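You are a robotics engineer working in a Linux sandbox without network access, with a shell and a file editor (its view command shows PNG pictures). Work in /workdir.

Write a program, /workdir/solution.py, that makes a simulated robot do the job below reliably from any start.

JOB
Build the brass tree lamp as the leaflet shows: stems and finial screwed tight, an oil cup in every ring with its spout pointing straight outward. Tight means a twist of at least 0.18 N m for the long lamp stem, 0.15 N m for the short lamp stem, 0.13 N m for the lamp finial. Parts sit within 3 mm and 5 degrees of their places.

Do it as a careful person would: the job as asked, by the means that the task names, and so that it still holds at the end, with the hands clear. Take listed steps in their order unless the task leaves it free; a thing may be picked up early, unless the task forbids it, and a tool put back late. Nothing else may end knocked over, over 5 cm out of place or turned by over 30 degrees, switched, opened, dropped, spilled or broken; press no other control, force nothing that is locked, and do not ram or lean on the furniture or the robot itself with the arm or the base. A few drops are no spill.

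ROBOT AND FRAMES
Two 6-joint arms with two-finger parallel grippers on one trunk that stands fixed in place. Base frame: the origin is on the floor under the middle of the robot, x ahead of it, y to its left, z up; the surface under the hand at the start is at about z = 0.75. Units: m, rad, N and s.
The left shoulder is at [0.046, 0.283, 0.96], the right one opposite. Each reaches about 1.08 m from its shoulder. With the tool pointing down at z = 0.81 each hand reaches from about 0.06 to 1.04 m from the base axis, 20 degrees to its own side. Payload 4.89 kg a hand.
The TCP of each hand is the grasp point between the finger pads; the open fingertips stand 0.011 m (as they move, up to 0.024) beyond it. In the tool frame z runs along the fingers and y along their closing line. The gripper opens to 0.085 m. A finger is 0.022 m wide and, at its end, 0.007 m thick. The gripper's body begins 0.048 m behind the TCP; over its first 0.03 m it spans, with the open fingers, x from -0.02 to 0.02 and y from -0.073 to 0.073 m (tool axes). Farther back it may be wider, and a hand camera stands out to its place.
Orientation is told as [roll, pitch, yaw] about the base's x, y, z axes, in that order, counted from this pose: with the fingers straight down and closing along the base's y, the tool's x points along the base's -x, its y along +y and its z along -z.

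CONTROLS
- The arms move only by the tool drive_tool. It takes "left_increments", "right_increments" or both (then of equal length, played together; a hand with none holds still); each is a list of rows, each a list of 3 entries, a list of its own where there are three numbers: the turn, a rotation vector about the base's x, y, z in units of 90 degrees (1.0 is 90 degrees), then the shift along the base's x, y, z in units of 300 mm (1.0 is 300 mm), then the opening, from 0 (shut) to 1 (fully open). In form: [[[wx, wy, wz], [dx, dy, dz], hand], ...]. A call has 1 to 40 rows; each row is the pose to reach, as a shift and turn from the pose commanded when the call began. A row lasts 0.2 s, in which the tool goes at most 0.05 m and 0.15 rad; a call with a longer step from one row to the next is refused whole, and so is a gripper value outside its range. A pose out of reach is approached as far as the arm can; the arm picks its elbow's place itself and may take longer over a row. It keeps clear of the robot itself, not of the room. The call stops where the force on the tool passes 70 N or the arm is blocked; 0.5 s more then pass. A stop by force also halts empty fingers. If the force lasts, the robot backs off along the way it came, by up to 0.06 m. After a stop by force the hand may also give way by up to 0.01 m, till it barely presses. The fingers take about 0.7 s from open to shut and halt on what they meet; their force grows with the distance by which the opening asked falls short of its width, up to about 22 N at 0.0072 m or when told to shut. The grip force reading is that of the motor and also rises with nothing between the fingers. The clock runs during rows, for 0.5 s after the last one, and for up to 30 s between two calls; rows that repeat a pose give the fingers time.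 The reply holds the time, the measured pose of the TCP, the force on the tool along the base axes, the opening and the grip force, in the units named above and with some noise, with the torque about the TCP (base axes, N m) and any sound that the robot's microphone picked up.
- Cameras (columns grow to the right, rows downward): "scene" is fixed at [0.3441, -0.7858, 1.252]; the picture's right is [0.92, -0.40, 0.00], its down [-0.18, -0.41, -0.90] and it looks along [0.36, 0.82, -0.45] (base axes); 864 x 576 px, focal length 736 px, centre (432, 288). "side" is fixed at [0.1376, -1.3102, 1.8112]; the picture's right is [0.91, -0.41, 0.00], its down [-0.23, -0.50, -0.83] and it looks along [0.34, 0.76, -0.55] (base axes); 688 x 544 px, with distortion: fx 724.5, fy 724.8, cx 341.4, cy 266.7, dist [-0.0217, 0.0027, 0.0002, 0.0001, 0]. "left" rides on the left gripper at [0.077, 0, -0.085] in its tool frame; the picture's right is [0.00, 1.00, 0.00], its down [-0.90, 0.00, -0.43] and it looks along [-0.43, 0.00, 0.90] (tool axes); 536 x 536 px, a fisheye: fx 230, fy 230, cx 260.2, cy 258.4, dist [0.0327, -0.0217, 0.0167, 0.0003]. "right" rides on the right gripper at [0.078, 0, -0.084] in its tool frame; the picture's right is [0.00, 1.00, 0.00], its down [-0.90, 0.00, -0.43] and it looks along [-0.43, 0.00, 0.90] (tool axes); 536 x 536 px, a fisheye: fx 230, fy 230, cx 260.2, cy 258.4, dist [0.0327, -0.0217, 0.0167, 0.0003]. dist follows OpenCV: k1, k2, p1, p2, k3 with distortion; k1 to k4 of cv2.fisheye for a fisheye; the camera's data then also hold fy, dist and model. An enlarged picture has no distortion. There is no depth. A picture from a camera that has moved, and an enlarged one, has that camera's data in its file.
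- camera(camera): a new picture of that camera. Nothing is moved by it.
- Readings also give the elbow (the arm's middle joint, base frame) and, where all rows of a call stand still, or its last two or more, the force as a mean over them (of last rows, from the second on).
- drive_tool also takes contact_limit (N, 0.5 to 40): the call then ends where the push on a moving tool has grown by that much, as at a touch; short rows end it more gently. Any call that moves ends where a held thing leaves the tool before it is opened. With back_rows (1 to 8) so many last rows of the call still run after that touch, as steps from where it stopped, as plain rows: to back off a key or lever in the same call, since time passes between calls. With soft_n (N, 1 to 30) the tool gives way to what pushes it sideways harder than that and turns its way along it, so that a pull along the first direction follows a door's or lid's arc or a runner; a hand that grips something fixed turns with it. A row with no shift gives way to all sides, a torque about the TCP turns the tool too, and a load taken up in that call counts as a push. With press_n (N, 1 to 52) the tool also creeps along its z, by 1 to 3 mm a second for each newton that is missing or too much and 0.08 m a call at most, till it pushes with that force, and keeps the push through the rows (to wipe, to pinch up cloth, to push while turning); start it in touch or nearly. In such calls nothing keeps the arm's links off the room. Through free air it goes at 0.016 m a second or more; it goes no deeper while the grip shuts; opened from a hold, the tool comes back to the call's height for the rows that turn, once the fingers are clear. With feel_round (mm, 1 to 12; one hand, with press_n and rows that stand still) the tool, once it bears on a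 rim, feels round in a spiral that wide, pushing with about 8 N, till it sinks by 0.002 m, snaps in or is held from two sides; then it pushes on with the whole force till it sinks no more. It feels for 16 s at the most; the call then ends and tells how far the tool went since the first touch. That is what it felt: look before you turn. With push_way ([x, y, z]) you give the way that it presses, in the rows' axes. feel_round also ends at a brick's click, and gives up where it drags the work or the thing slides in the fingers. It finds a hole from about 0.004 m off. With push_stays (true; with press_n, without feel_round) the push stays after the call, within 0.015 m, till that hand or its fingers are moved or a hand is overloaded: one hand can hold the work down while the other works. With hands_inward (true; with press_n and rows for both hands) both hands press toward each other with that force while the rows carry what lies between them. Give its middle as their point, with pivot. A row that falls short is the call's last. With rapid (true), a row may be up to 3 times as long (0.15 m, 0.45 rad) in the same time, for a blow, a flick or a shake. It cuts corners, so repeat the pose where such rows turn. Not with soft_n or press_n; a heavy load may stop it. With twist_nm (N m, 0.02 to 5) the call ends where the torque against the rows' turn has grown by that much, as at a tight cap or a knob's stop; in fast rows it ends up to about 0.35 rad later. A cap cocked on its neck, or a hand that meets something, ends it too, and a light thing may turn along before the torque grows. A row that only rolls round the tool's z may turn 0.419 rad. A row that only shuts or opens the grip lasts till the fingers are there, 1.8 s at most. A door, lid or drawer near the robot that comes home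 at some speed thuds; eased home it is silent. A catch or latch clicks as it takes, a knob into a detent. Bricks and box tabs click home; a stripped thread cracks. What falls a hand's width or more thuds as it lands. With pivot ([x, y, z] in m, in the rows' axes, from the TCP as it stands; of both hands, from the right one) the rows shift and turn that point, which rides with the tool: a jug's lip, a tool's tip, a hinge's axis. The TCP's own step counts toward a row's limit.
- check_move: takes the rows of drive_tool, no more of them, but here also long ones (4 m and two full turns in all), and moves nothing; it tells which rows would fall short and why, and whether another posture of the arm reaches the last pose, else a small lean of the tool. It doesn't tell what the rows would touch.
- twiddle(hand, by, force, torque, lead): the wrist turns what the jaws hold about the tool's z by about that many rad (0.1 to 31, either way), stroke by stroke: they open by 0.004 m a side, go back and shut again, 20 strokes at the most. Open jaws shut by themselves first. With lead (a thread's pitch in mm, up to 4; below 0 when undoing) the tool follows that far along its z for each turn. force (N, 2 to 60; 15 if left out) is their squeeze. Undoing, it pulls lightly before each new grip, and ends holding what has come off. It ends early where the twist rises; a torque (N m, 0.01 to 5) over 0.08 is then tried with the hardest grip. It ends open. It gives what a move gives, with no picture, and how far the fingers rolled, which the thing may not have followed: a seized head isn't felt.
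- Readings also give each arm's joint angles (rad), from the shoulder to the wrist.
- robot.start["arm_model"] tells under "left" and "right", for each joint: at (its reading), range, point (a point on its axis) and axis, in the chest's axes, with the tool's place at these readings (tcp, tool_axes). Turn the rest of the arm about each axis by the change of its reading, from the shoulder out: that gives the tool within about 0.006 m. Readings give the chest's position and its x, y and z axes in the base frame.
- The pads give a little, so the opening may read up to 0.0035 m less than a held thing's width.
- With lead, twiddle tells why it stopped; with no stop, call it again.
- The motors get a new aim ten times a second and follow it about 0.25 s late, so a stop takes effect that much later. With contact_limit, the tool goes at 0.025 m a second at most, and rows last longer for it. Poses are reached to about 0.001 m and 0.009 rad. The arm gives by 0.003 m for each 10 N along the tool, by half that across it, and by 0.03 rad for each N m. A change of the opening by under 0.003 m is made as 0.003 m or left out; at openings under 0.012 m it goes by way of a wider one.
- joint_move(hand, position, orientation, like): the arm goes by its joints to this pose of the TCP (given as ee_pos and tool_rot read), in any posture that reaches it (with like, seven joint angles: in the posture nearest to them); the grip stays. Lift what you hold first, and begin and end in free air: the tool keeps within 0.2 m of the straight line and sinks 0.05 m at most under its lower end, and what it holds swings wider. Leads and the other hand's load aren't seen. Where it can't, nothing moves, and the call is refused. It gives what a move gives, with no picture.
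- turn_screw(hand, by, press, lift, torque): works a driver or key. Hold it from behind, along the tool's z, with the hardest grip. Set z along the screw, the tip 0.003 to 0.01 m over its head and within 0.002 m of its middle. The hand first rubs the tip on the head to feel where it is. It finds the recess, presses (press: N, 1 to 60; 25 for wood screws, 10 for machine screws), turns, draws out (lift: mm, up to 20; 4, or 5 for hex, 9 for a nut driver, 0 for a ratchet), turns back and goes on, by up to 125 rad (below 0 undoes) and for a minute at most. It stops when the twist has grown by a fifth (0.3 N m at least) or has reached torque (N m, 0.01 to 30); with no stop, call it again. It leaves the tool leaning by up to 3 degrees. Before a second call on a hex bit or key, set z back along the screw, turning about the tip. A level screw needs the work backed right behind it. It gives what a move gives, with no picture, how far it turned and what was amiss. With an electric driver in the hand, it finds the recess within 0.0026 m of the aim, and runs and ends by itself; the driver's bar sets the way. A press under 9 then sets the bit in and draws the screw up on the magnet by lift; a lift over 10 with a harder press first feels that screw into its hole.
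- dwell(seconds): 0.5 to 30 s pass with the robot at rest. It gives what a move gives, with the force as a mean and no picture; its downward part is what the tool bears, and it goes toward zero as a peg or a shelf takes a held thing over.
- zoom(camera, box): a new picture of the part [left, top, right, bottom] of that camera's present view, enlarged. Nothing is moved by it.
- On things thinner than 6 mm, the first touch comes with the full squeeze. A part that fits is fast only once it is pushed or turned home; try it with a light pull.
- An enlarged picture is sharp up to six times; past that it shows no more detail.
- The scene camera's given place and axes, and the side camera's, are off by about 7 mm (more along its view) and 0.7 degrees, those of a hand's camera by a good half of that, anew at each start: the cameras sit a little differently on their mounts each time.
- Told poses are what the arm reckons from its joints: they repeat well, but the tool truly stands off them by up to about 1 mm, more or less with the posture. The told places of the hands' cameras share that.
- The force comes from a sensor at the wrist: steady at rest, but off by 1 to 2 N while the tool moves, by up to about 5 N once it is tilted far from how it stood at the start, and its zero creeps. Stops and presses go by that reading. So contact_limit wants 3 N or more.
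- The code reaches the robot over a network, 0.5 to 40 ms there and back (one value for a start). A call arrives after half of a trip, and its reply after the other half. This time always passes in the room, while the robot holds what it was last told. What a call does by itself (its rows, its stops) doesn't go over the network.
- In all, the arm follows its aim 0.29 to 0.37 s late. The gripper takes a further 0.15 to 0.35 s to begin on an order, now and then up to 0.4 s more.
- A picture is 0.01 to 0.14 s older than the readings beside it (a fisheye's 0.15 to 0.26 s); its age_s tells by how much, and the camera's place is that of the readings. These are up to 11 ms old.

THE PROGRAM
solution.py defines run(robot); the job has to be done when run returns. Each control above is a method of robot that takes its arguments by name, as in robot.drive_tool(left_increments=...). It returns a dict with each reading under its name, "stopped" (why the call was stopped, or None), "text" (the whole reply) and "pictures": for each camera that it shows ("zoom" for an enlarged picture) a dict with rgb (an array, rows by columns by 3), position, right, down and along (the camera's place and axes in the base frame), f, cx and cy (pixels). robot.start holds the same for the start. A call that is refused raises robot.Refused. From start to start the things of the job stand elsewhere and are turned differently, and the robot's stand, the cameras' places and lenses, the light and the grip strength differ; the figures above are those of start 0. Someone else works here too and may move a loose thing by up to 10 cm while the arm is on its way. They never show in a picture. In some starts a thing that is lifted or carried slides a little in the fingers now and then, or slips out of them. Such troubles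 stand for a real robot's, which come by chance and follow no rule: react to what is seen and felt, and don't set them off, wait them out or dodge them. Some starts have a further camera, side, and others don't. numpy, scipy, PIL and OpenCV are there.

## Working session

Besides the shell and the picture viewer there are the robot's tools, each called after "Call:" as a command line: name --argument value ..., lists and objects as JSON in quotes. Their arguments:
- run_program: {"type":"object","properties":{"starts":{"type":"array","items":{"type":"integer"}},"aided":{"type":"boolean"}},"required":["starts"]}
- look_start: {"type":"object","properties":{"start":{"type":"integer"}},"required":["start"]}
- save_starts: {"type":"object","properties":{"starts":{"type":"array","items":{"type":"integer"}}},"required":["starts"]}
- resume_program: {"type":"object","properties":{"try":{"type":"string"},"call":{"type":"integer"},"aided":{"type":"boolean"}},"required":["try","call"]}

Start 0 reads:
t: 0.0
left_ee_pos: [0.5059, 0.2412, 1.0821]
left_tool_rot: [0.0, 0.0, 0.0]
left_contact_force: [0.0, 0.0, 0.0]
left_torque: [0.0, 0.0, 0.0]
left_opening: 0.0853
left_gripper_force: 0.1
left_joint angles: [0.099, -0.061, 0.0, 1.785, 1.724, 1.571, 0.099]
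left_elbow: [0.034, 0.4159, 1.3842]
right_ee_pos: [0.5324, -0.1748, 1.0641]
right_tool_rot: [0.002, -0.002, 0.0]
right_contact_force: [0.0, 0.0, 0.0]
right_torque: [0.0, 0.0, 0.0]
right_opening: 0.0853
right_gripper_force: 0.1
right_joint angles: [0.223, 0.072, 0.0, 1.7, 1.773, 1.569, 0.223]
right_elbow: [0.0879, -0.4061, 1.3841]
chest position: [0.0001, 0.0001, 0.9601]
chest axes: [[1.0, 0.0, 0.0], [0.0, 1.0, 0.0], [0.0, 0.0, 1.0]]
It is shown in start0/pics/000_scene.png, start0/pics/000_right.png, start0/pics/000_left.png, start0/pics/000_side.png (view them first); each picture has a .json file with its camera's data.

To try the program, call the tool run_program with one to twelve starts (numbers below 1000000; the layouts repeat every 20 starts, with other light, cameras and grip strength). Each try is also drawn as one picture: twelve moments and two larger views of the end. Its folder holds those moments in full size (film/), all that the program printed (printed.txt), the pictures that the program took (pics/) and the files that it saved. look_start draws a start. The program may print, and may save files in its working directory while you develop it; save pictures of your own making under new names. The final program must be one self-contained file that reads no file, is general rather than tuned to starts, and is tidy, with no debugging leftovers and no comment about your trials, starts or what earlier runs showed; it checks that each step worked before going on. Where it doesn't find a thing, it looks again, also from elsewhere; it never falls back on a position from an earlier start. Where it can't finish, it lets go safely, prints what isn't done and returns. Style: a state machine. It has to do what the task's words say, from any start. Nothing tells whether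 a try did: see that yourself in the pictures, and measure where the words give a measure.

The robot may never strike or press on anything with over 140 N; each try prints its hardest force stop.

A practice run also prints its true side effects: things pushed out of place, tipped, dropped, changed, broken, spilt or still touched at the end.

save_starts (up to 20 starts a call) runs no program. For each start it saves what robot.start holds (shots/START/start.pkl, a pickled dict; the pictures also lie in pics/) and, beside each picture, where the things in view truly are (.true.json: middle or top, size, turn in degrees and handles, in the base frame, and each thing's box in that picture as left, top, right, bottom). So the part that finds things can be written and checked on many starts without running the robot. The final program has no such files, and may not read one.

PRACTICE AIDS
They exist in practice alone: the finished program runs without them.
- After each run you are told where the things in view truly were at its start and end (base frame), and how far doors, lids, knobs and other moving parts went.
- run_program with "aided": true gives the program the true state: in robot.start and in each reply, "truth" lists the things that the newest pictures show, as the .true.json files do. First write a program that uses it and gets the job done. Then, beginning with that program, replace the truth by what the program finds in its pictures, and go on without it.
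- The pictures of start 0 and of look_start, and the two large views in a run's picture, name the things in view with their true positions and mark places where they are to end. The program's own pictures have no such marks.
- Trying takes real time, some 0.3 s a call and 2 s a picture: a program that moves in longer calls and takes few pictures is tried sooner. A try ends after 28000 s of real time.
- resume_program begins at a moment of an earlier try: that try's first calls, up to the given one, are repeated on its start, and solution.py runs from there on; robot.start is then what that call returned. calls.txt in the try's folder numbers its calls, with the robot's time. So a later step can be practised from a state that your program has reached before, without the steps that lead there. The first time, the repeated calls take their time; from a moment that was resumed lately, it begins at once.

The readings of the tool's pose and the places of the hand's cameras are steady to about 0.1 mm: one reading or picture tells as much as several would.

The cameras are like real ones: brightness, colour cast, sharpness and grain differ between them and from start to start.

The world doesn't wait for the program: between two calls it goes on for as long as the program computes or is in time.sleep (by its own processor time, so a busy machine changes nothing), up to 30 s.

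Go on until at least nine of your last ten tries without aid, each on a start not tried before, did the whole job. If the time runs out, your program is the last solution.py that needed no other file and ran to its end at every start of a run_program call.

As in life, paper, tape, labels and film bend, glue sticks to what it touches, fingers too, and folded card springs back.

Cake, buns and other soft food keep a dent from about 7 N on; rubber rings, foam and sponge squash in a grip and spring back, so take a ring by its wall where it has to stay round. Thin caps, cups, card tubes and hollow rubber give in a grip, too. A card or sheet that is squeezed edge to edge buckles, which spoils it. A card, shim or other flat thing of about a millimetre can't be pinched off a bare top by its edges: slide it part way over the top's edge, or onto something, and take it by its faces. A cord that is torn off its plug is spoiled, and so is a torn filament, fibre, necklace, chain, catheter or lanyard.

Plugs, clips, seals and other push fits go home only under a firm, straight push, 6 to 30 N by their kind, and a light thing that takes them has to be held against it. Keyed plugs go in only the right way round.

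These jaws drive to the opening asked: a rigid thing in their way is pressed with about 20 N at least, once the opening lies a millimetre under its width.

```bash
cd /workdir; ls -laR . | head -50; cat start0/pics/*.json; nproc; free -g; python3 -c "import cv2, numpy, scipy; print(cv2.__version__, numpy.__version__, scipy.__version__)"; pip list 2>/dev/null
```

```text
.:
total 16
drwxr-xr-x  4 agent agent 4096 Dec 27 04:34 .
drwxr-xr-x 22 root  root  4096 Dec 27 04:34 ..
drwxr-xr-x  2 agent agent 4096 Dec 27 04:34 pics
drwxr-xr-x  3 agent agent 4096 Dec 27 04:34 start0

./pics:
total 8
drwxr-xr-x 2 agent agent 4096 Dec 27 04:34 .
drwxr-xr-x 4 agent agent 4096 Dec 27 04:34 ..

./start0:
total 12
drwxr-xr-x 3 agent agent 4096 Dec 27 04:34 .
drwxr-xr-x 4 agent agent 4096 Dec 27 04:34 ..
drwxr-xr-x 2 agent agent 4096 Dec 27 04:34 pics

./start0/pics:
total 2084
drwxr-xr-x 2 agent agent   4096 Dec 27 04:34 .
drwxr-xr-x 3 agent agent   4096 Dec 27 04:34 ..
-rw-r--r-- 1 agent agent    269 Jan  1  1970 000_left.json
-rw-r--r-- 1 agent agent 449343 Jan  1  1970 000_left.png
-rw-r--r-- 1 agent agent    270 Jan  1  1970 000_right.json
-rw-r--r-- 1 agent agent 384761 Jan  1  1970 000_right.png
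-rw-r--r-- 1 agent agent    194 Jan  1  1970 000_scene.json
-rw-r--r-- 1 agent agent 731226 Jan  1  1970 000_scene.png
-rw-r--r-- 1 agent agent    277 Jan  1  1970 000_side.json
-rw-r--r-- 1 agent agent 540499 Jan  1  1970 000_side.png
{"position": [0.4284, 0.2408, 1.1666], "right": [0.0, 1.0, -0.0005], "down": [0.9031, 0.0002, 0.4294], "along": [0.4294, -0.0004, -0.9031], "f": 230.0, "cx": 260.2, "cy": 258.4, "fy": 230.0, "dist": [0.0327, -0.0217, 0.0167, 0.0003], "model": "fisheye", "age_s": 0.222}{"position": [0.4554, -0.1758, 1.1479], "right": [-0.0003, 1.0, 0.001], "down": [0.902, -0.0001, 0.4319], "along": [0.4319, 0.0011, -0.902], "f": 230.0, "cx": 260.2, "cy": 258.4, "fy": 230.0, "dist": [0.0327, -0.0217, 0.0167, 0.0003], "model": "fisheye", "age_s": 0.166}{"position": [0.3441, -0.7858, 1.252], "right": [0.9165, -0.4, 0.0], "down": [-0.1784, -0.4086, -0.8951], "along": [0.3581, 0.8204, -0.4459], "f": 736.5, "cx": 432.0, "cy": 288.0, "age_s": 0.08}{"position": [0.1376, -1.3102, 1.8112], "right": [0.9118, -0.4106, 0.0], "down": [-0.2264, -0.5028, -0.8342], "along": [0.3425, 0.7607, -0.5514], "f": 724.5, "cx": 341.4, "cy": 266.7, "fy": 724.8, "dist": [-0.0217, 0.0027, 0.0002, 0.0001, 0], "model": "radial", "age_s": 0.053}2
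               total        used        free      shared  buff/cache   available
Mem:               3           0           3           0           0           3
Swap:              0           0           0
4.12.0 2.3.5 1.16.1
```

View /workdir/start0/pics/000_scene.png

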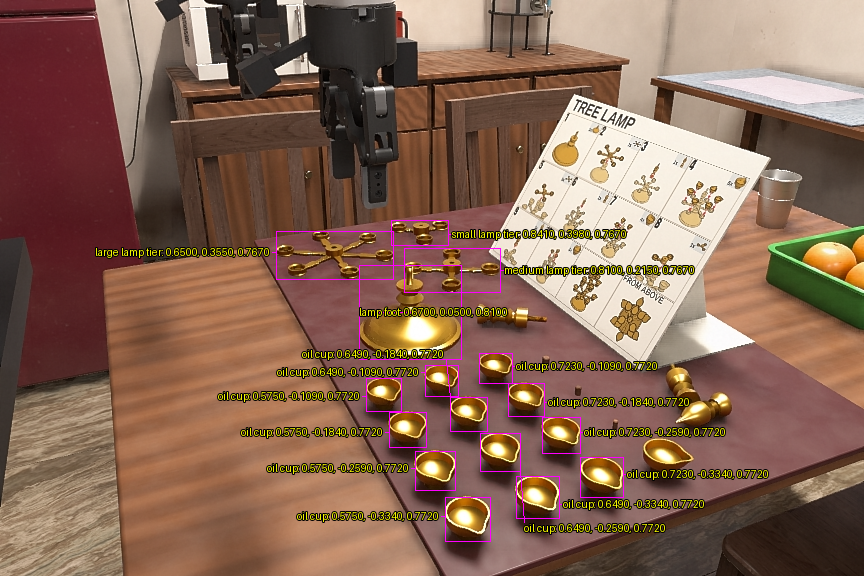

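View /workdir/start0/pics/000_right.png

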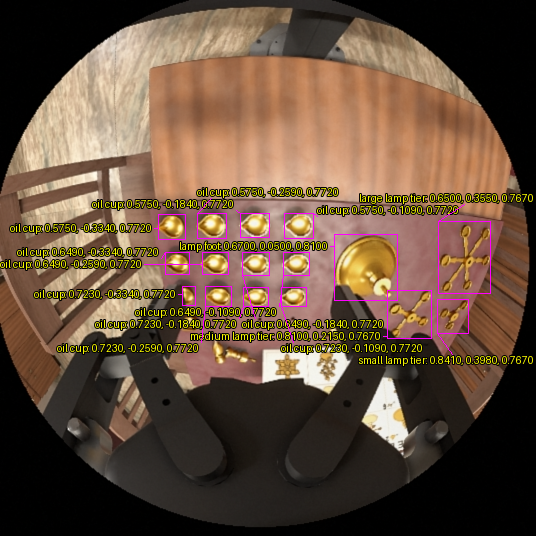

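View /workdir/start0/pics/000_left.png

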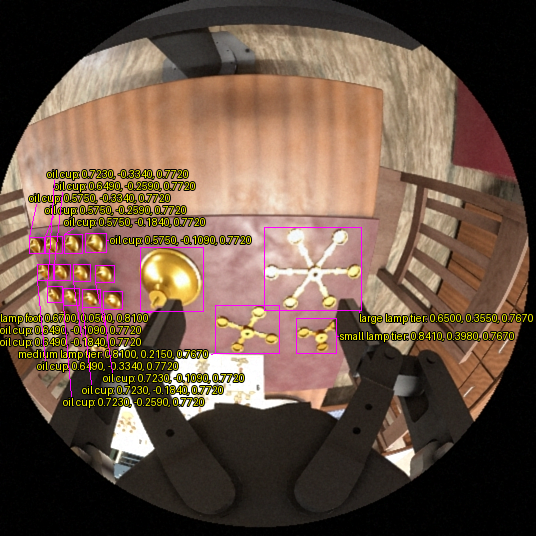

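View /workdir/start0/pics/000_side.png

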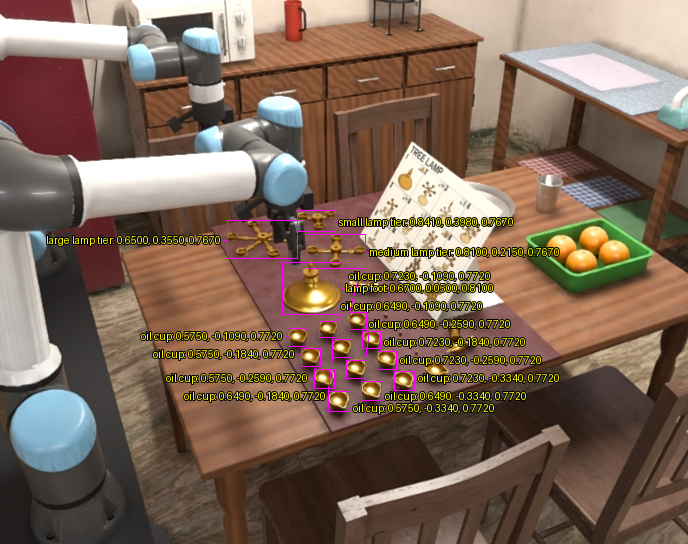

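Call:
save_starts --starts '[0,1,2,3,4,5,6,7,8,9,10,11,12,13,14,15,16,17,18,19]'

```text
shots/0: start.pkl, pics/000_scene.true.json, pics/000_right.true.json, pics/000_left.true.json, pics/000_side.true.json
shots/1: start.pkl, pics/000_scene.true.json, pics/000_right.true.json, pics/000_left.true.json, pics/000_side.true.json
shots/2: start.pkl, pics/000_scene.true.json, pics/000_right.true.json, pics/000_left.true.json, pics/000_side.true.json
shots/3: start.pkl, pics/000_scene.true.json, pics/000_right.true.json, pics/000_left.true.json, pics/000_side.true.json
shots/4: start.pkl, pics/000_scene.true.json, pics/000_right.true.json, pics/000_left.true.json, pics/000_side.true.json
shots/5: start.pkl, pics/000_scene.true.json, pics/000_right.true.json, pics/000_left.true.json, pics/000_side.true.json
shots/6: start.pkl, pics/000_scene.true.json, pics/000_right.true.json, pics/000_left.true.json, pics/000_side.true.json
shots/7: start.pkl, pics/000_scene.true.json, pics/000_right.true.json, pics/000_left.true.json, pics/000_side.true.json
shots/8: start.pkl, pics/000_scene.true.json, pics/000_right.true.json, pics/000_left.true.json, pics/000_side.true.json
shots/9: start.pkl, pics/000_scene.true.json, pics/000_right.true.json, pics/000_left.true.json, pics/000_side.true.json
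shots/10: start.pkl, pics/000_scene.true.json, pics/000_right.true.json, pics/000_left.true.json, pics/000_side.true.json
shots/11: start.pkl, pics/000_scene.true.json, pics/000_right.true.json, pics/000_left.true.json, pics/000_side.true.json
shots/12: start.pkl, pics/000_scene.true.json, pics/000_right.true.json, pics/000_left.true.json, pics/000_side.true.json
shots/13: start.pkl, pics/000_scene.true.json, pics/000_right.true.json, pics/000_left.true.json, pics/000_side.true.json
shots/14: start.pkl, pics/000_scene.true.json, pics/000_right.true.json, pics/000_left.true.json, pics/000_side.true.json
shots/15: start.pkl, pics/000_scene.true.json, pics/000_right.true.json, pics/000_left.true.json, pics/000_side.true.json
shots/16: start.pkl, pics/000_scene.true.json, pics/000_right.true.json, pics/000_left.true.json, pics/000_side.true.json
shots/17: start.pkl, pics/000_scene.true.json, pics/000_right.true.json, pics/000_left.true.json, pics/000_side.true.json
shots/18: start.pkl, pics/000_scene.true.json, pics/000_right.true.json, pics/000_left.true.json, pics/000_side.true.json
shots/19: start.pkl, pics/000_scene.true.json, pics/000_right.true.json, pics/000_left.true.json, pics/000_side.true.json
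```

```bash
cd /workdir; ls shots/0 shots/0/pics; for c in scene right left side; do echo $c; cat shots/0/pics/000_$c.true.json; echo; done; python3 -c "
import pickle
s=pickle.load(open('shots/0/start.pkl','rb'))
for k,v in s.items():
    if k=='pictures':
        for c,p in v.items(): print(c,{a:(b if a!='rgb' else b.shape) for a,b in p.items()})
    else: print(k,v)
"
```

```text
shots/0:
pics
start.pkl

shots/0/pics:
000_left.json
000_left.png
000_left.true.json
000_right.json
000_right.png
000_right.true.json
000_scene.json
000_scene.png
000_scene.true.json
000_side.json
000_side.png
000_side.true.json
scene
{"time_s": 0.0, "things": [{"name": "lamp foot", "centre": [0.67, 0.05, 0.81], "size": [0.144, 0.144, 0.102], "yaw": -90.0, "tilt": 0, "foot_top_z": [0.759, 0.861], "box": [359, 265, 461, 359]}, {"name": "oil cup", "centre": [0.575, -0.109, 0.772], "size": [0.049, 0.04, 0.026], "yaw": -90.0, "tilt": 0, "foot_top_z": [0.759, 0.785], "box": [366, 378, 401, 411]}, {"name": "oil cup", "centre": [0.575, -0.184, 0.772], "size": [0.049, 0.04, 0.026], "yaw": -90.0, "tilt": 0, "foot_top_z": [0.759, 0.785], "box": [389, 412, 426, 447]}, {"name": "oil cup", "centre": [0.575, -0.259, 0.772], "size": [0.049, 0.04, 0.026], "yaw": -90.0, "tilt": 0, "foot_top_z": [0.759, 0.785], "box": [415, 451, 455, 490]}, {"name": "large lamp tier", "centre": [0.65, 0.355, 0.767], "size": [0.183, 0.208, 0.016], "yaw": 0.0, "tilt": 0, "foot_top_z": [0.759, 0.775], "box": [276, 231, 393, 279]}, {"name": "oil cup", "centre": [0.649, -0.109, 0.772], "size": [0.049, 0.04, 0.026], "yaw": -90.0, "tilt": 0, "foot_top_z": [0.759, 0.785], "box": [425, 365, 458, 396]}, {"name": "oil cup", "centre": [0.649, -0.184, 0.772], "size": [0.049, 0.04, 0.026], "yaw": -90.0, "tilt": 0, "foot_top_z": [0.759, 0.785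], "box": [450, 397, 487, 431]}, {"name": "medium lamp tier", "centre": [0.81, 0.215, 0.767], "size": [0.122, 0.122, 0.016], "yaw": -70.0, "tilt": 0, "foot_top_z": [0.759, 0.775], "box": [404, 248, 500, 292]}, {"name": "oil cup", "centre": [0.575, -0.334, 0.772], "size": [0.049, 0.04, 0.026], "yaw": -90.0, "tilt": 0, "foot_top_z": [0.759, 0.785], "box": [445, 497, 490, 541]}, {"name": "oil cup", "centre": [0.649, -0.259, 0.772], "size": [0.049, 0.04, 0.026], "yaw": -90.0, "tilt": 0, "foot_top_z": [0.759, 0.785], "box": [480, 433, 520, 471]}, {"name": "oil cup", "centre": [0.649, -0.334, 0.772], "size": [0.049, 0.04, 0.026], "yaw": -90.0, "tilt": 0, "foot_top_z": [0.759, 0.785], "box": [516, 476, 559, 518]}, {"name": "oil cup", "centre": [0.723, -0.109, 0.772], "size": [0.049, 0.04, 0.026], "yaw": -90.0, "tilt": 0, "foot_top_z": [0.759, 0.785], "box": [479, 353, 512, 383]}, {"name": "small lamp tier", "centre": [0.841, 0.398, 0.767], "size": [0.111, 0.1, 0.016], "yaw": -75.0, "tilt": 0, "foot_top_z": [0.759, 0.775], "box": [391, 220, 448, 245]}, {"name": "oil cup", "centre": [0.723, -0.184, 0.772], "size": [0.049, 0.04, 0.026], "yaw": -90.0, "tilt": 0, "foot_top_z": [0.759, 0.785], "box": [508, 383, 544, 416]}, {"name": "oil cup", "centre": [0.723, -0.259, 0.772], "size": [0.049, 0.04, 0.026], "yaw": -90.0, "tilt": 0, "foot_top_z": [0.759, 0.785], "box": [542, 417, 580, 453]}, {"name": "oil cup", "centre": [0.723, -0.334, 0.772], "size": [0.049, 0.04, 0.026], "yaw": -90.0, "tilt": 0, "foot_top_z": [0.759, 0.785], "box": [580, 457, 623, 497]}]}
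right
{"time_s": 0.0, "things": [{"name": "lamp foot", "centre": [0.67, 0.05, 0.81], "size": [0.144, 0.144, 0.102], "yaw": -90.0, "tilt": 0, "foot_top_z": [0.759, 0.861], "box": [334, 234, 397, 300]}, {"name": "oil cup", "centre": [0.575, -0.109, 0.772], "size": [0.049, 0.04, 0.026], "yaw": -90.0, "tilt": 0, "foot_top_z": [0.759, 0.785], "box": [284, 213, 313, 238]}, {"name": "oil cup", "centre": [0.575, -0.184, 0.772], "size": [0.049, 0.04, 0.026], "yaw": -90.0, "tilt": 0, "foot_top_z": [0.759, 0.785], "box": [240, 213, 269, 237]}, {"name": "oil cup", "centre": [0.575, -0.259, 0.772], "size": [0.049, 0.04, 0.026], "yaw": -90.0, "tilt": 0, "foot_top_z": [0.759, 0.785], "box": [197, 213, 226, 238]}, {"name": "large lamp tier", "centre": [0.65, 0.355, 0.767], "size": [0.183, 0.208, 0.016], "yaw": 0.0, "tilt": 0, "foot_top_z": [0.759, 0.775], "box": [438, 221, 490, 293]}, {"name": "oil cup", "centre": [0.649, -0.109, 0.772], "size": [0.049, 0.04, 0.026], "yaw": -90.0, "tilt": 0, "foot_top_z": [0.759, 0.785], "box": [283, 252, 309, 275]}, {"name": "oil cup", "centre": [0.649, -0.184, 0.772], "size": [0.049, 0.04, 0.026], "yaw": -90.0, "tilt": 0, "foot_top_z": [0.759, 0.785], "box": [242, 252, 269, 275]}, {"name": "medium lamp tier", "centre": [0.81, 0.215, 0.767], "size": [0.122, 0.122, 0.016], "yaw": -70.0, "tilt": 0, "foot_top_z": [0.759, 0.775], "box": [387, 290, 431, 338]}, {"name": "oil cup", "centre": [0.575, -0.334, 0.772], "size": [0.049, 0.04, 0.026], "yaw": -90.0, "tilt": 0, "foot_top_z": [0.759, 0.785], "box": [158, 214, 185, 239]}, {"name": "oil cup", "centre": [0.649, -0.259, 0.772], "size": [0.049, 0.04, 0.026], "yaw": -90.0, "tilt": 0, "foot_top_z": [0.759, 0.785], "box": [202, 252, 228, 274]}, {"name": "oil cup", "centre": [0.649, -0.334, 0.772], "size": [0.049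, 0.04, 0.026], "yaw": -90.0, "tilt": 0, "foot_top_z": [0.759, 0.785], "box": [165, 252, 189, 274]}, {"name": "oil cup", "centre": [0.723, -0.109, 0.772], "size": [0.049, 0.04, 0.026], "yaw": -90.0, "tilt": 0, "foot_top_z": [0.759, 0.785], "box": [281, 287, 306, 306]}, {"name": "small lamp tier", "centre": [0.841, 0.398, 0.767], "size": [0.111, 0.1, 0.016], "yaw": -75.0, "tilt": 0, "foot_top_z": [0.759, 0.775], "box": [437, 299, 468, 333]}, {"name": "oil cup", "centre": [0.723, -0.184, 0.772], "size": [0.049, 0.04, 0.026], "yaw": -90.0, "tilt": 0, "foot_top_z": [0.759, 0.785], "box": [243, 287, 268, 306]}, {"name": "oil cup", "centre": [0.723, -0.259, 0.772], "size": [0.049, 0.04, 0.026], "yaw": -90.0, "tilt": 0, "foot_top_z": [0.759, 0.785], "box": [205, 286, 231, 306]}, {"name": "oil cup", "centre": [0.723, -0.334, 0.772], "size": [0.049, 0.04, 0.026], "yaw": -90.0, "tilt": 0, "foot_top_z": [0.759, 0.785], "box": [182, 286, 195, 305]}]}
left
{"time_s": 0.0, "things": [{"name": "lamp foot", "centre": [0.67, 0.05, 0.81], "size": [0.144, 0.144, 0.102], "yaw": -90.0, "tilt": 0, "foot_top_z": [0.759, 0.861], "box": [140, 247, 203, 311]}, {"name": "oil cup", "centre": [0.575, -0.109, 0.772], "size": [0.049, 0.04, 0.026], "yaw": -90.0, "tilt": 0, "foot_top_z": [0.759, 0.785], "box": [85, 233, 106, 252]}, {"name": "oil cup", "centre": [0.575, -0.184, 0.772], "size": [0.049, 0.04, 0.026], "yaw": -90.0, "tilt": 0, "foot_top_z": [0.759, 0.785], "box": [64, 234, 82, 253]}, {"name": "oil cup", "centre": [0.575, -0.259, 0.772], "size": [0.049, 0.04, 0.026], "yaw": -90.0, "tilt": 0, "foot_top_z": [0.759, 0.785], "box": [45, 236, 62, 253]}, {"name": "large lamp tier", "centre": [0.65, 0.355, 0.767], "size": [0.183, 0.208, 0.016], "yaw": 0.0, "tilt": 0, "foot_top_z": [0.759, 0.775], "box":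 [264, 227, 361, 310]}, {"name": "oil cup", "centre": [0.649, -0.109, 0.772], "size": [0.049, 0.04, 0.026], "yaw": -90.0, "tilt": 0, "foot_top_z": [0.759, 0.785], "box": [95, 265, 114, 282]}, {"name": "oil cup", "centre": [0.649, -0.184, 0.772], "size": [0.049, 0.04, 0.026], "yaw": -90.0, "tilt": 0, "foot_top_z": [0.759, 0.785], "box": [73, 264, 90, 281]}, {"name": "medium lamp tier", "centre": [0.81, 0.215, 0.767], "size": [0.122, 0.122, 0.016], "yaw": -70.0, "tilt": 0, "foot_top_z": [0.759, 0.775], "box": [215, 305, 279, 353]}, {"name": "oil cup", "centre": [0.575, -0.334, 0.772], "size": [0.049, 0.04, 0.026], "yaw": -90.0, "tilt": 0, "foot_top_z": [0.759, 0.785], "box": [29, 237, 44, 253]}, {"name": "oil cup", "centre": [0.649, -0.259, 0.772], "size": [0.049, 0.04, 0.026], "yaw": -90.0, "tilt": 0, "foot_top_z": [0.759, 0.785], "box": [54, 264, 70, 280]}, {"name": "oil cup", "centre": [0.649, -0.334, 0.772], "size": [0.049, 0.04, 0.026], "yaw": -90.0, "tilt": 0, "foot_top_z": [0.759, 0.785], "box": [37, 264, 53, 280]}, {"name": "oil cup", "centre": [0.723, -0.109, 0.772], "size": [0.049, 0.04, 0.026], "yaw": -90.0, "tilt": 0, "foot_top_z": [0.759, 0.785], "box": [103, 291, 122, 309]}, {"name": "small lamp tier", "centre": [0.841, 0.398, 0.767], "size": [0.111, 0.1, 0.016], "yaw": -75.0, "tilt": 0, "foot_top_z": [0.759, 0.775], "box": [296, 318, 336, 353]}, {"name": "oil cup", "centre": [0.723, -0.184, 0.772], "size": [0.049, 0.04, 0.026], "yaw": -90.0, "tilt": 0, "foot_top_z": [0.759, 0.785], "box": [82, 289, 100, 307]}, {"name": "oil cup", "centre": [0.723, -0.259, 0.772], "size": [0.049, 0.04, 0.026], "yaw": -90.0, "tilt": 0, "foot_top_z": [0.759, 0.785], "box": [63, 288, 79, 305]}, {"name": "oil cup", "centre": [0.723, -0.334, 0.772], "size": [0.049, 0.04, 0.026], "yaw":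 -90.0, "tilt": 0, "foot_top_z": [0.759, 0.785], "box": [47, 286, 62, 302]}]}
side
{"time_s": 0.0, "things": [{"name": "lamp foot", "centre": [0.67, 0.05, 0.81], "size": [0.144, 0.144, 0.102], "yaw": -90.0, "tilt": 0, "foot_top_z": [0.759, 0.861], "box": [282, 262, 341, 314]}, {"name": "oil cup", "centre": [0.575, -0.109, 0.772], "size": [0.049, 0.04, 0.026], "yaw": -90.0, "tilt": 0, "foot_top_z": [0.759, 0.785], "box": [289, 328, 307, 346]}, {"name": "oil cup", "centre": [0.575, -0.184, 0.772], "size": [0.049, 0.04, 0.026], "yaw": -90.0, "tilt": 0, "foot_top_z": [0.759, 0.785], "box": [301, 348, 320, 366]}, {"name": "oil cup", "centre": [0.575, -0.259, 0.772], "size": [0.049, 0.04, 0.026], "yaw": -90.0, "tilt": 0, "foot_top_z": [0.759, 0.785], "box": [314, 369, 334, 388]}, {"name": "large lamp tier", "centre": [0.65, 0.355, 0.767], "size": [0.183, 0.208, 0.016], "yaw": 0.0, "tilt": 0, "foot_top_z": [0.759, 0.775], "box": [227, 220, 297, 258]}, {"name": "oil cup", "centre": [0.649, -0.109, 0.772], "size": [0.049, 0.04, 0.026], "yaw": -90.0, "tilt": 0, "foot_top_z": [0.759, 0.785], "box": [319, 321, 337, 337]}, {"name": "oil cup", "centre": [0.649, -0.184, 0.772], "size": [0.049, 0.04, 0.026], "yaw": -90.0, "tilt": 0, "foot_top_z": [0.759, 0.785], "box": [332, 339, 351, 357]}, {"name": "medium lamp tier", "centre": [0.81, 0.215, 0.767], "size": [0.122, 0.122, 0.016], "yaw": -70.0, "tilt": 0, "foot_top_z": [0.759, 0.775], "box": [307, 234, 365, 268]}, {"name": "oil cup", "centre": [0.575, -0.334, 0.772], "size": [0.049, 0.04, 0.026], "yaw": -90.0, "tilt": 0, "foot_top_z": [0.759, 0.785], "box": [328, 391, 349, 411]}, {"name": "oil cup", "centre": [0.649, -0.259, 0.772], "size": [0.049, 0.04, 0.026], "yaw": -90.0, "tilt": 0, "foot_top_z": [0.759, 0.785], "box": [346, 360, 365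, 378]}, {"name": "oil cup", "centre": [0.649, -0.334, 0.772], "size": [0.049, 0.04, 0.026], "yaw": -90.0, "tilt": 0, "foot_top_z": [0.759, 0.785], "box": [361, 381, 381, 400]}, {"name": "oil cup", "centre": [0.723, -0.109, 0.772], "size": [0.049, 0.04, 0.026], "yaw": -90.0, "tilt": 0, "foot_top_z": [0.759, 0.785], "box": [349, 312, 366, 329]}, {"name": "small lamp tier", "centre": [0.841, 0.398, 0.767], "size": [0.111, 0.1, 0.016], "yaw": -75.0, "tilt": 0, "foot_top_z": [0.759, 0.775], "box": [297, 210, 335, 231]}, {"name": "oil cup", "centre": [0.723, -0.184, 0.772], "size": [0.049, 0.04, 0.026], "yaw": -90.0, "tilt": 0, "foot_top_z": [0.759, 0.785], "box": [362, 331, 380, 348]}, {"name": "oil cup", "centre": [0.723, -0.259, 0.772], "size": [0.049, 0.04, 0.026], "yaw": -90.0, "tilt": 0, "foot_top_z": [0.759, 0.785], "box": [377, 351, 396, 369]}, {"name": "oil cup", "centre": [0.723, -0.334, 0.772], "size": [0.049, 0.04, 0.026], "yaw": -90.0, "tilt": 0, "foot_top_z": [0.759, 0.785], "box": [394, 371, 414, 390]}]}
stopped None
text t: 0.0
left_ee_pos: [0.5059, 0.2412, 1.0821]
left_tool_rot: [0.0, 0.0, 0.0]
left_contact_force: [0.0, 0.0, 0.0]
left_torque: [0.0, 0.0, 0.0]
left_opening: 0.0853
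left_gripper_force: 0.1
left_joint angles: [0.099, -0.061, 0.0, 1.785, 1.724, 1.571, 0.099]
left_elbow: [0.034, 0.4159, 1.3842]
right_ee_pos: [0.5324, -0.1748, 1.0641]
right_tool_rot: [0.002, -0.002, 0.0]
right_contact_force: [0.0, 0.0, 0.0]
right_torque: [0.0, 0.0, 0.0]
right_opening: 0.0853
right_gripper_force: 0.1
right_joint angles: [0.223, 0.072, 0.0, 1.7, 1.773, 1.569, 0.223]
right_elbow: [0.0879, -0.4061, 1.3841]
chest position: [0.0001, 0.0001, 0.9601]
chest axes: [[1.0, 0.0, 0.0], [0.0, 1.0, 0.0], [0.0, 0.0, 1.0]]
t 0.0
left_ee_pos [0.5059, 0.2412, 1.0821]
left_tool_rot [0.0, 0.0, 0.0]
left_contact_force [0.0, 0.0, 0.0]
left_torque [0.0, 0.0, 0.0]
left_opening 0.0853
left_gripper_force 0.1
left_joint angles [0.099, -0.061, 0.0, 1.785, 1.724, 1.571, 0.099]
left_elbow [0.034, 0.4159, 1.3842]
right_ee_pos [0.5324, -0.1748, 1.0641]
right_tool_rot [0.002, -0.002, 0.0]
right_contact_force [0.0, 0.0, 0.0]
right_torque [0.0, 0.0, 0.0]
right_opening 0.0853
right_gripper_force 0.1
right_joint angles [0.223, 0.072, 0.0, 1.7, 1.773, 1.569, 0.223]
right_elbow [0.0879, -0.4061, 1.3841]
chest position [0.0001, 0.0001, 0.9601]
chest axes [[1.0, 0.0, 0.0], [0.0, 1.0, 0.0], [0.0, 0.0, 1.0]]
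scene {'position': array([ 0.3441, -0.7858,  1.252 ]), 'right': array([ 0.9165, -0.4   ,  0.    ]), 'down': array([-0.1784, -0.4086, -0.8951]), 'along': array([ 0.3581,  0.8204, -0.4459]), 'f': 736.5, 'cx': 432.0, 'cy': 288.0, 'age_s': 0.08, 'rgb': (576, 864, 3)}
right {'position': array([ 0.4554, -0.1758,  1.1479]), 'right': array([-3.e-04,  1.e+00,  1.e-03]), 'down': array([ 9.020e-01, -1.000e-04,  4.319e-01]), 'along': array([ 0.4319,  0.0011, -0.902 ]), 'f': 230.0, 'cx': 260.2, 'cy': 258.4, 'fy': 230.0, 'dist': array([ 0.0327, -0.0217,  0.0167,  0.0003]), 'model': 'fisheye', 'age_s': 0.166, 'rgb': (536, 536, 3)}
left {'position': array([0.4284, 0.2408, 1.1666]), 'right': array([ 0.e+00,  1.e+00, -5.e-04]), 'down': array([9.031e-01, 2.000e-04, 4.294e-01]), 'along': array([ 4.294e-01, -4.000e-04, -9.031e-01]), 'f': 230.0, 'cx': 260.2, 'cy': 258.4, 'fy': 230.0, 'dist': array([ 0.0327, -0.0217,  0.0167,  0.0003]), 'model': 'fisheye', 'age_s': 0.222, 'rgb': (536, 536, 3)}
side {'position': array([ 0.1376, -1.3102,  1.8112]), 'right': array([ 0.9118, -0.4106,  0.    ]), 'down': array([-0.2264, -0.5028, -0.8342]), 'along': array([ 0.3425,  0.7607, -0.5514]), 'f': 724.5, 'cx': 341.4, 'cy': 266.7, 'fy': 724.8, 'dist': array([-0.0217,  0.0027,  0.0002,  0.0001,  0.    ]), 'model': 'radial', 'age_s': 0.053, 'rgb': (544, 688, 3)}
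arm_model {'left': {'at': [0.09879, -0.06091, 0.0, 1.78582, 1.72421, 1.57062, 0.09879], 'range': [[-2.96706, 2.96706], [-1.65806, 1.95477], [0.0, 0.0], [0.03491, 2.86234], [-1.15192, 4.76475], [-2.96706, 2.96706], [-3.05433, 3.05433]], 'point': [[0.06, 0.42, 0.0], [0.0464, 0.2827, 0.0], [0.0464, 0.2827, 0.0], [0.0336, 0.4156, 0.4242], [0.419, 0.3774, 0.3641], [0.4065, 0.251, 0.3641], [0.5059, 0.2411, 0.264]], 'axis': [[0.0, 0.0, -1.0], [0.0987, 0.9951, 0.0], [0.0, 0.0, 0.0], [0.0987, 0.9951, 0.0], [-0.0987, -0.9951, 0.0], [0.9951, -0.0987, -0.0006], [0.0006, 0.0, 1.0]], 'slides': [False, False, False, False, False, False, False], 'tcp': [0.5059, 0.2411, 0.122], 'tool_axes': [[-1.0, 0.0, 0.0006], [0.0, 1.0, 0.0], [-0.0006, 0.0, -1.0]]}, 'right': {'at': [0.22358, 0.07156, 0.0, 1.69978, 1.77378, 1.56992, 0.22358], 'range': [[-2.96706, 2.96706], [-1.65806, 1.95477], [0.0, 0.0], [0.03491, 2.86234], [-1.15192, 4.76475], [-2.96706, 2.96706], [-3.05433, 3.05433]], 'point': [[0.06, -0.42, 0.0], [0.0294, -0.2854, 0.0], [0.0294, -0.2854, 0.0], [0.0881, -0.4064, 0.4239], [0.4627, -0.3213, 0.3458], [0.4345, -0.1974, 0.3458], [0.5322, -0.1751, 0.246]], 'axis': [[0.0, 0.0, 1.0], [-0.2217, 0.9751, 0.0], [0.0, 0.0, 0.0], [-0.2217, 0.9751, 0.0], [0.2217, -0.9751, 0.0], [-0.9751, -0.2217, -0.0024], [0.0021, 0.0014, -1.0]], 'slides': [False, False, False, False, False, False, False], 'tcp': [0.5325, -0.1749, 0.104], 'tool_axes': [[-1.0, 0.0, -0.0021], [0.0, 1.0, 0.0014], [0.0021, 0.0014, -1.0]]}}
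```

```bash
cd /workdir; mkdir -p v; python3 -c "
from PIL import Image
import pickle
for g in range(5):
    M=Image.new('RGB',(864*2,576*2))
    for i in range(4):
        s=pickle.load(open(f'shots/{g*4+i}/start.pkl','rb'))
        im=Image.fromarray(s['pictures']['scene']['rgb'])
        print(g*4+i, list(s['pictures']), im.size, s['pictures']['scene']['position'], s['pictures']['scene']['f'], s['chest position'], s['pictures']['left']['rgb'].shape, s['pictures']['left']['f'])
        M.paste(im,((i%2)*864,(i//2)*576))
    M.save(f'v/m{g}.png')
"
```

```text
0 ['scene', 'right', 'left', 'side'] (864, 576) [ 0.3441 -0.7858  1.252 ] 736.5 [0.0001, 0.0001, 0.9601] (536, 536, 3) 230.0
1 ['scene', 'right', 'left', 'side'] (864, 576) [-0.0185  0.7119  1.0871] 791.3 [0.0001, -0.0001, 0.9599] (536, 536, 3) 230.0
2 ['scene', 'right', 'left', 'side'] (864, 576) [0.1957 0.8819 1.1305] 756.6 [0.0001, 0.0001, 0.9601] (536, 536, 3) 230.0
3 ['scene', 'right', 'left', 'side'] (864, 576) [ 0.0453 -1.044   1.3579] 791.3 [0.0, -0.0001, 0.9599] (536, 536, 3) 230.0
4 ['scene', 'right', 'left', 'side'] (864, 576) [0.0719 0.6406 1.29  ] 791.3 [-0.0002, -0.0, 0.96] (536, 536, 3) 230.0
5 ['scene', 'right', 'left', 'side'] (864, 576) [ 0.0619 -0.6616  1.256 ] 791.3 [-0.0001, -0.0, 0.96] (536, 536, 3) 230.0
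6 ['scene', 'right', 'left', 'side'] (864, 576) [-0.0653  1.0905  1.2519] 791.3 [0.0, -0.0, 0.96] (536, 536, 3) 230.0
7 ['scene', 'right', 'left', 'side'] (864, 576) [0.2026 0.8112 1.2719] 745.8 [-0.0, 0.0, 0.9601] (536, 536, 3) 230.0
8 ['scene', 'right', 'left', 'side'] (864, 576) [ 0.3508 -0.8332  1.2136] 749.1 [0.0002, 0.0, 0.9599] (536, 536, 3) 230.0
9 ['scene', 'right', 'left', 'side'] (864, 576) [ 0.2515 -0.6769  1.1101] 791.3 [0.0001, -0.0, 0.96] (536, 536, 3) 230.0
10 ['scene', 'right', 'left', 'side'] (864, 576) [ 0.5455 -0.8103  1.2553] 704.0 [0.0, -0.0001, 0.9599] (536, 536, 3) 230.0
11 ['scene', 'right', 'left', 'side'] (864, 576) [ 0.1928 -0.751   1.1433] 778.2 [0.0001, 0.0, 0.96] (536, 536, 3) 230.0
12 ['scene', 'right', 'left', 'side'] (864, 576) [-0.0088 -0.9783  1.3735] 791.3 [-0.0, 0.0, 0.9599] (536, 536, 3) 230.0
13 ['scene', 'right', 'left', 'side'] (864, 576) [0.4336 0.9467 1.2212] 717.0 [0.0002, -0.0001, 0.96] (536, 536, 3) 230.0
14 ['scene', 'right', 'left', 'side'] (864, 576) [0.2674 0.8688 1.1549] 773.9 [0.0002, 0.0001, 0.96] (536, 536, 3) 230.0
15 ['scene', 'right', 'left', 'side'] (864, 576) [ 0.1391 -0.7308  1.1856] 791.3 [0.0, -0.0001, 0.96] (536, 536, 3) 230.0
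16 ['scene', 'right', 'left', 'side'] (864, 576) [-0.2311  1.0688  1.3674] 791.3 [0.0, 0.0002, 0.96] (536, 536, 3) 230.0
17 ['scene', 'right', 'left', 'side'] (864, 576) [0.3859 0.8778 1.2379] 701.6 [0.0001, 0.0001, 0.9601] (536, 536, 3) 230.0
18 ['scene', 'right', 'left', 'side'] (864, 576) [-0.0382  1.0314  1.2474] 791.3 [-0.0, -0.0, 0.9599] (536, 536, 3) 230.0
19 ['scene', 'right', 'left', 'side'] (864, 576) [ 0.2445 -0.7735  1.1781] 791.3 [-0.0, -0.0001, 0.9601] (536, 536, 3) 230.0
```

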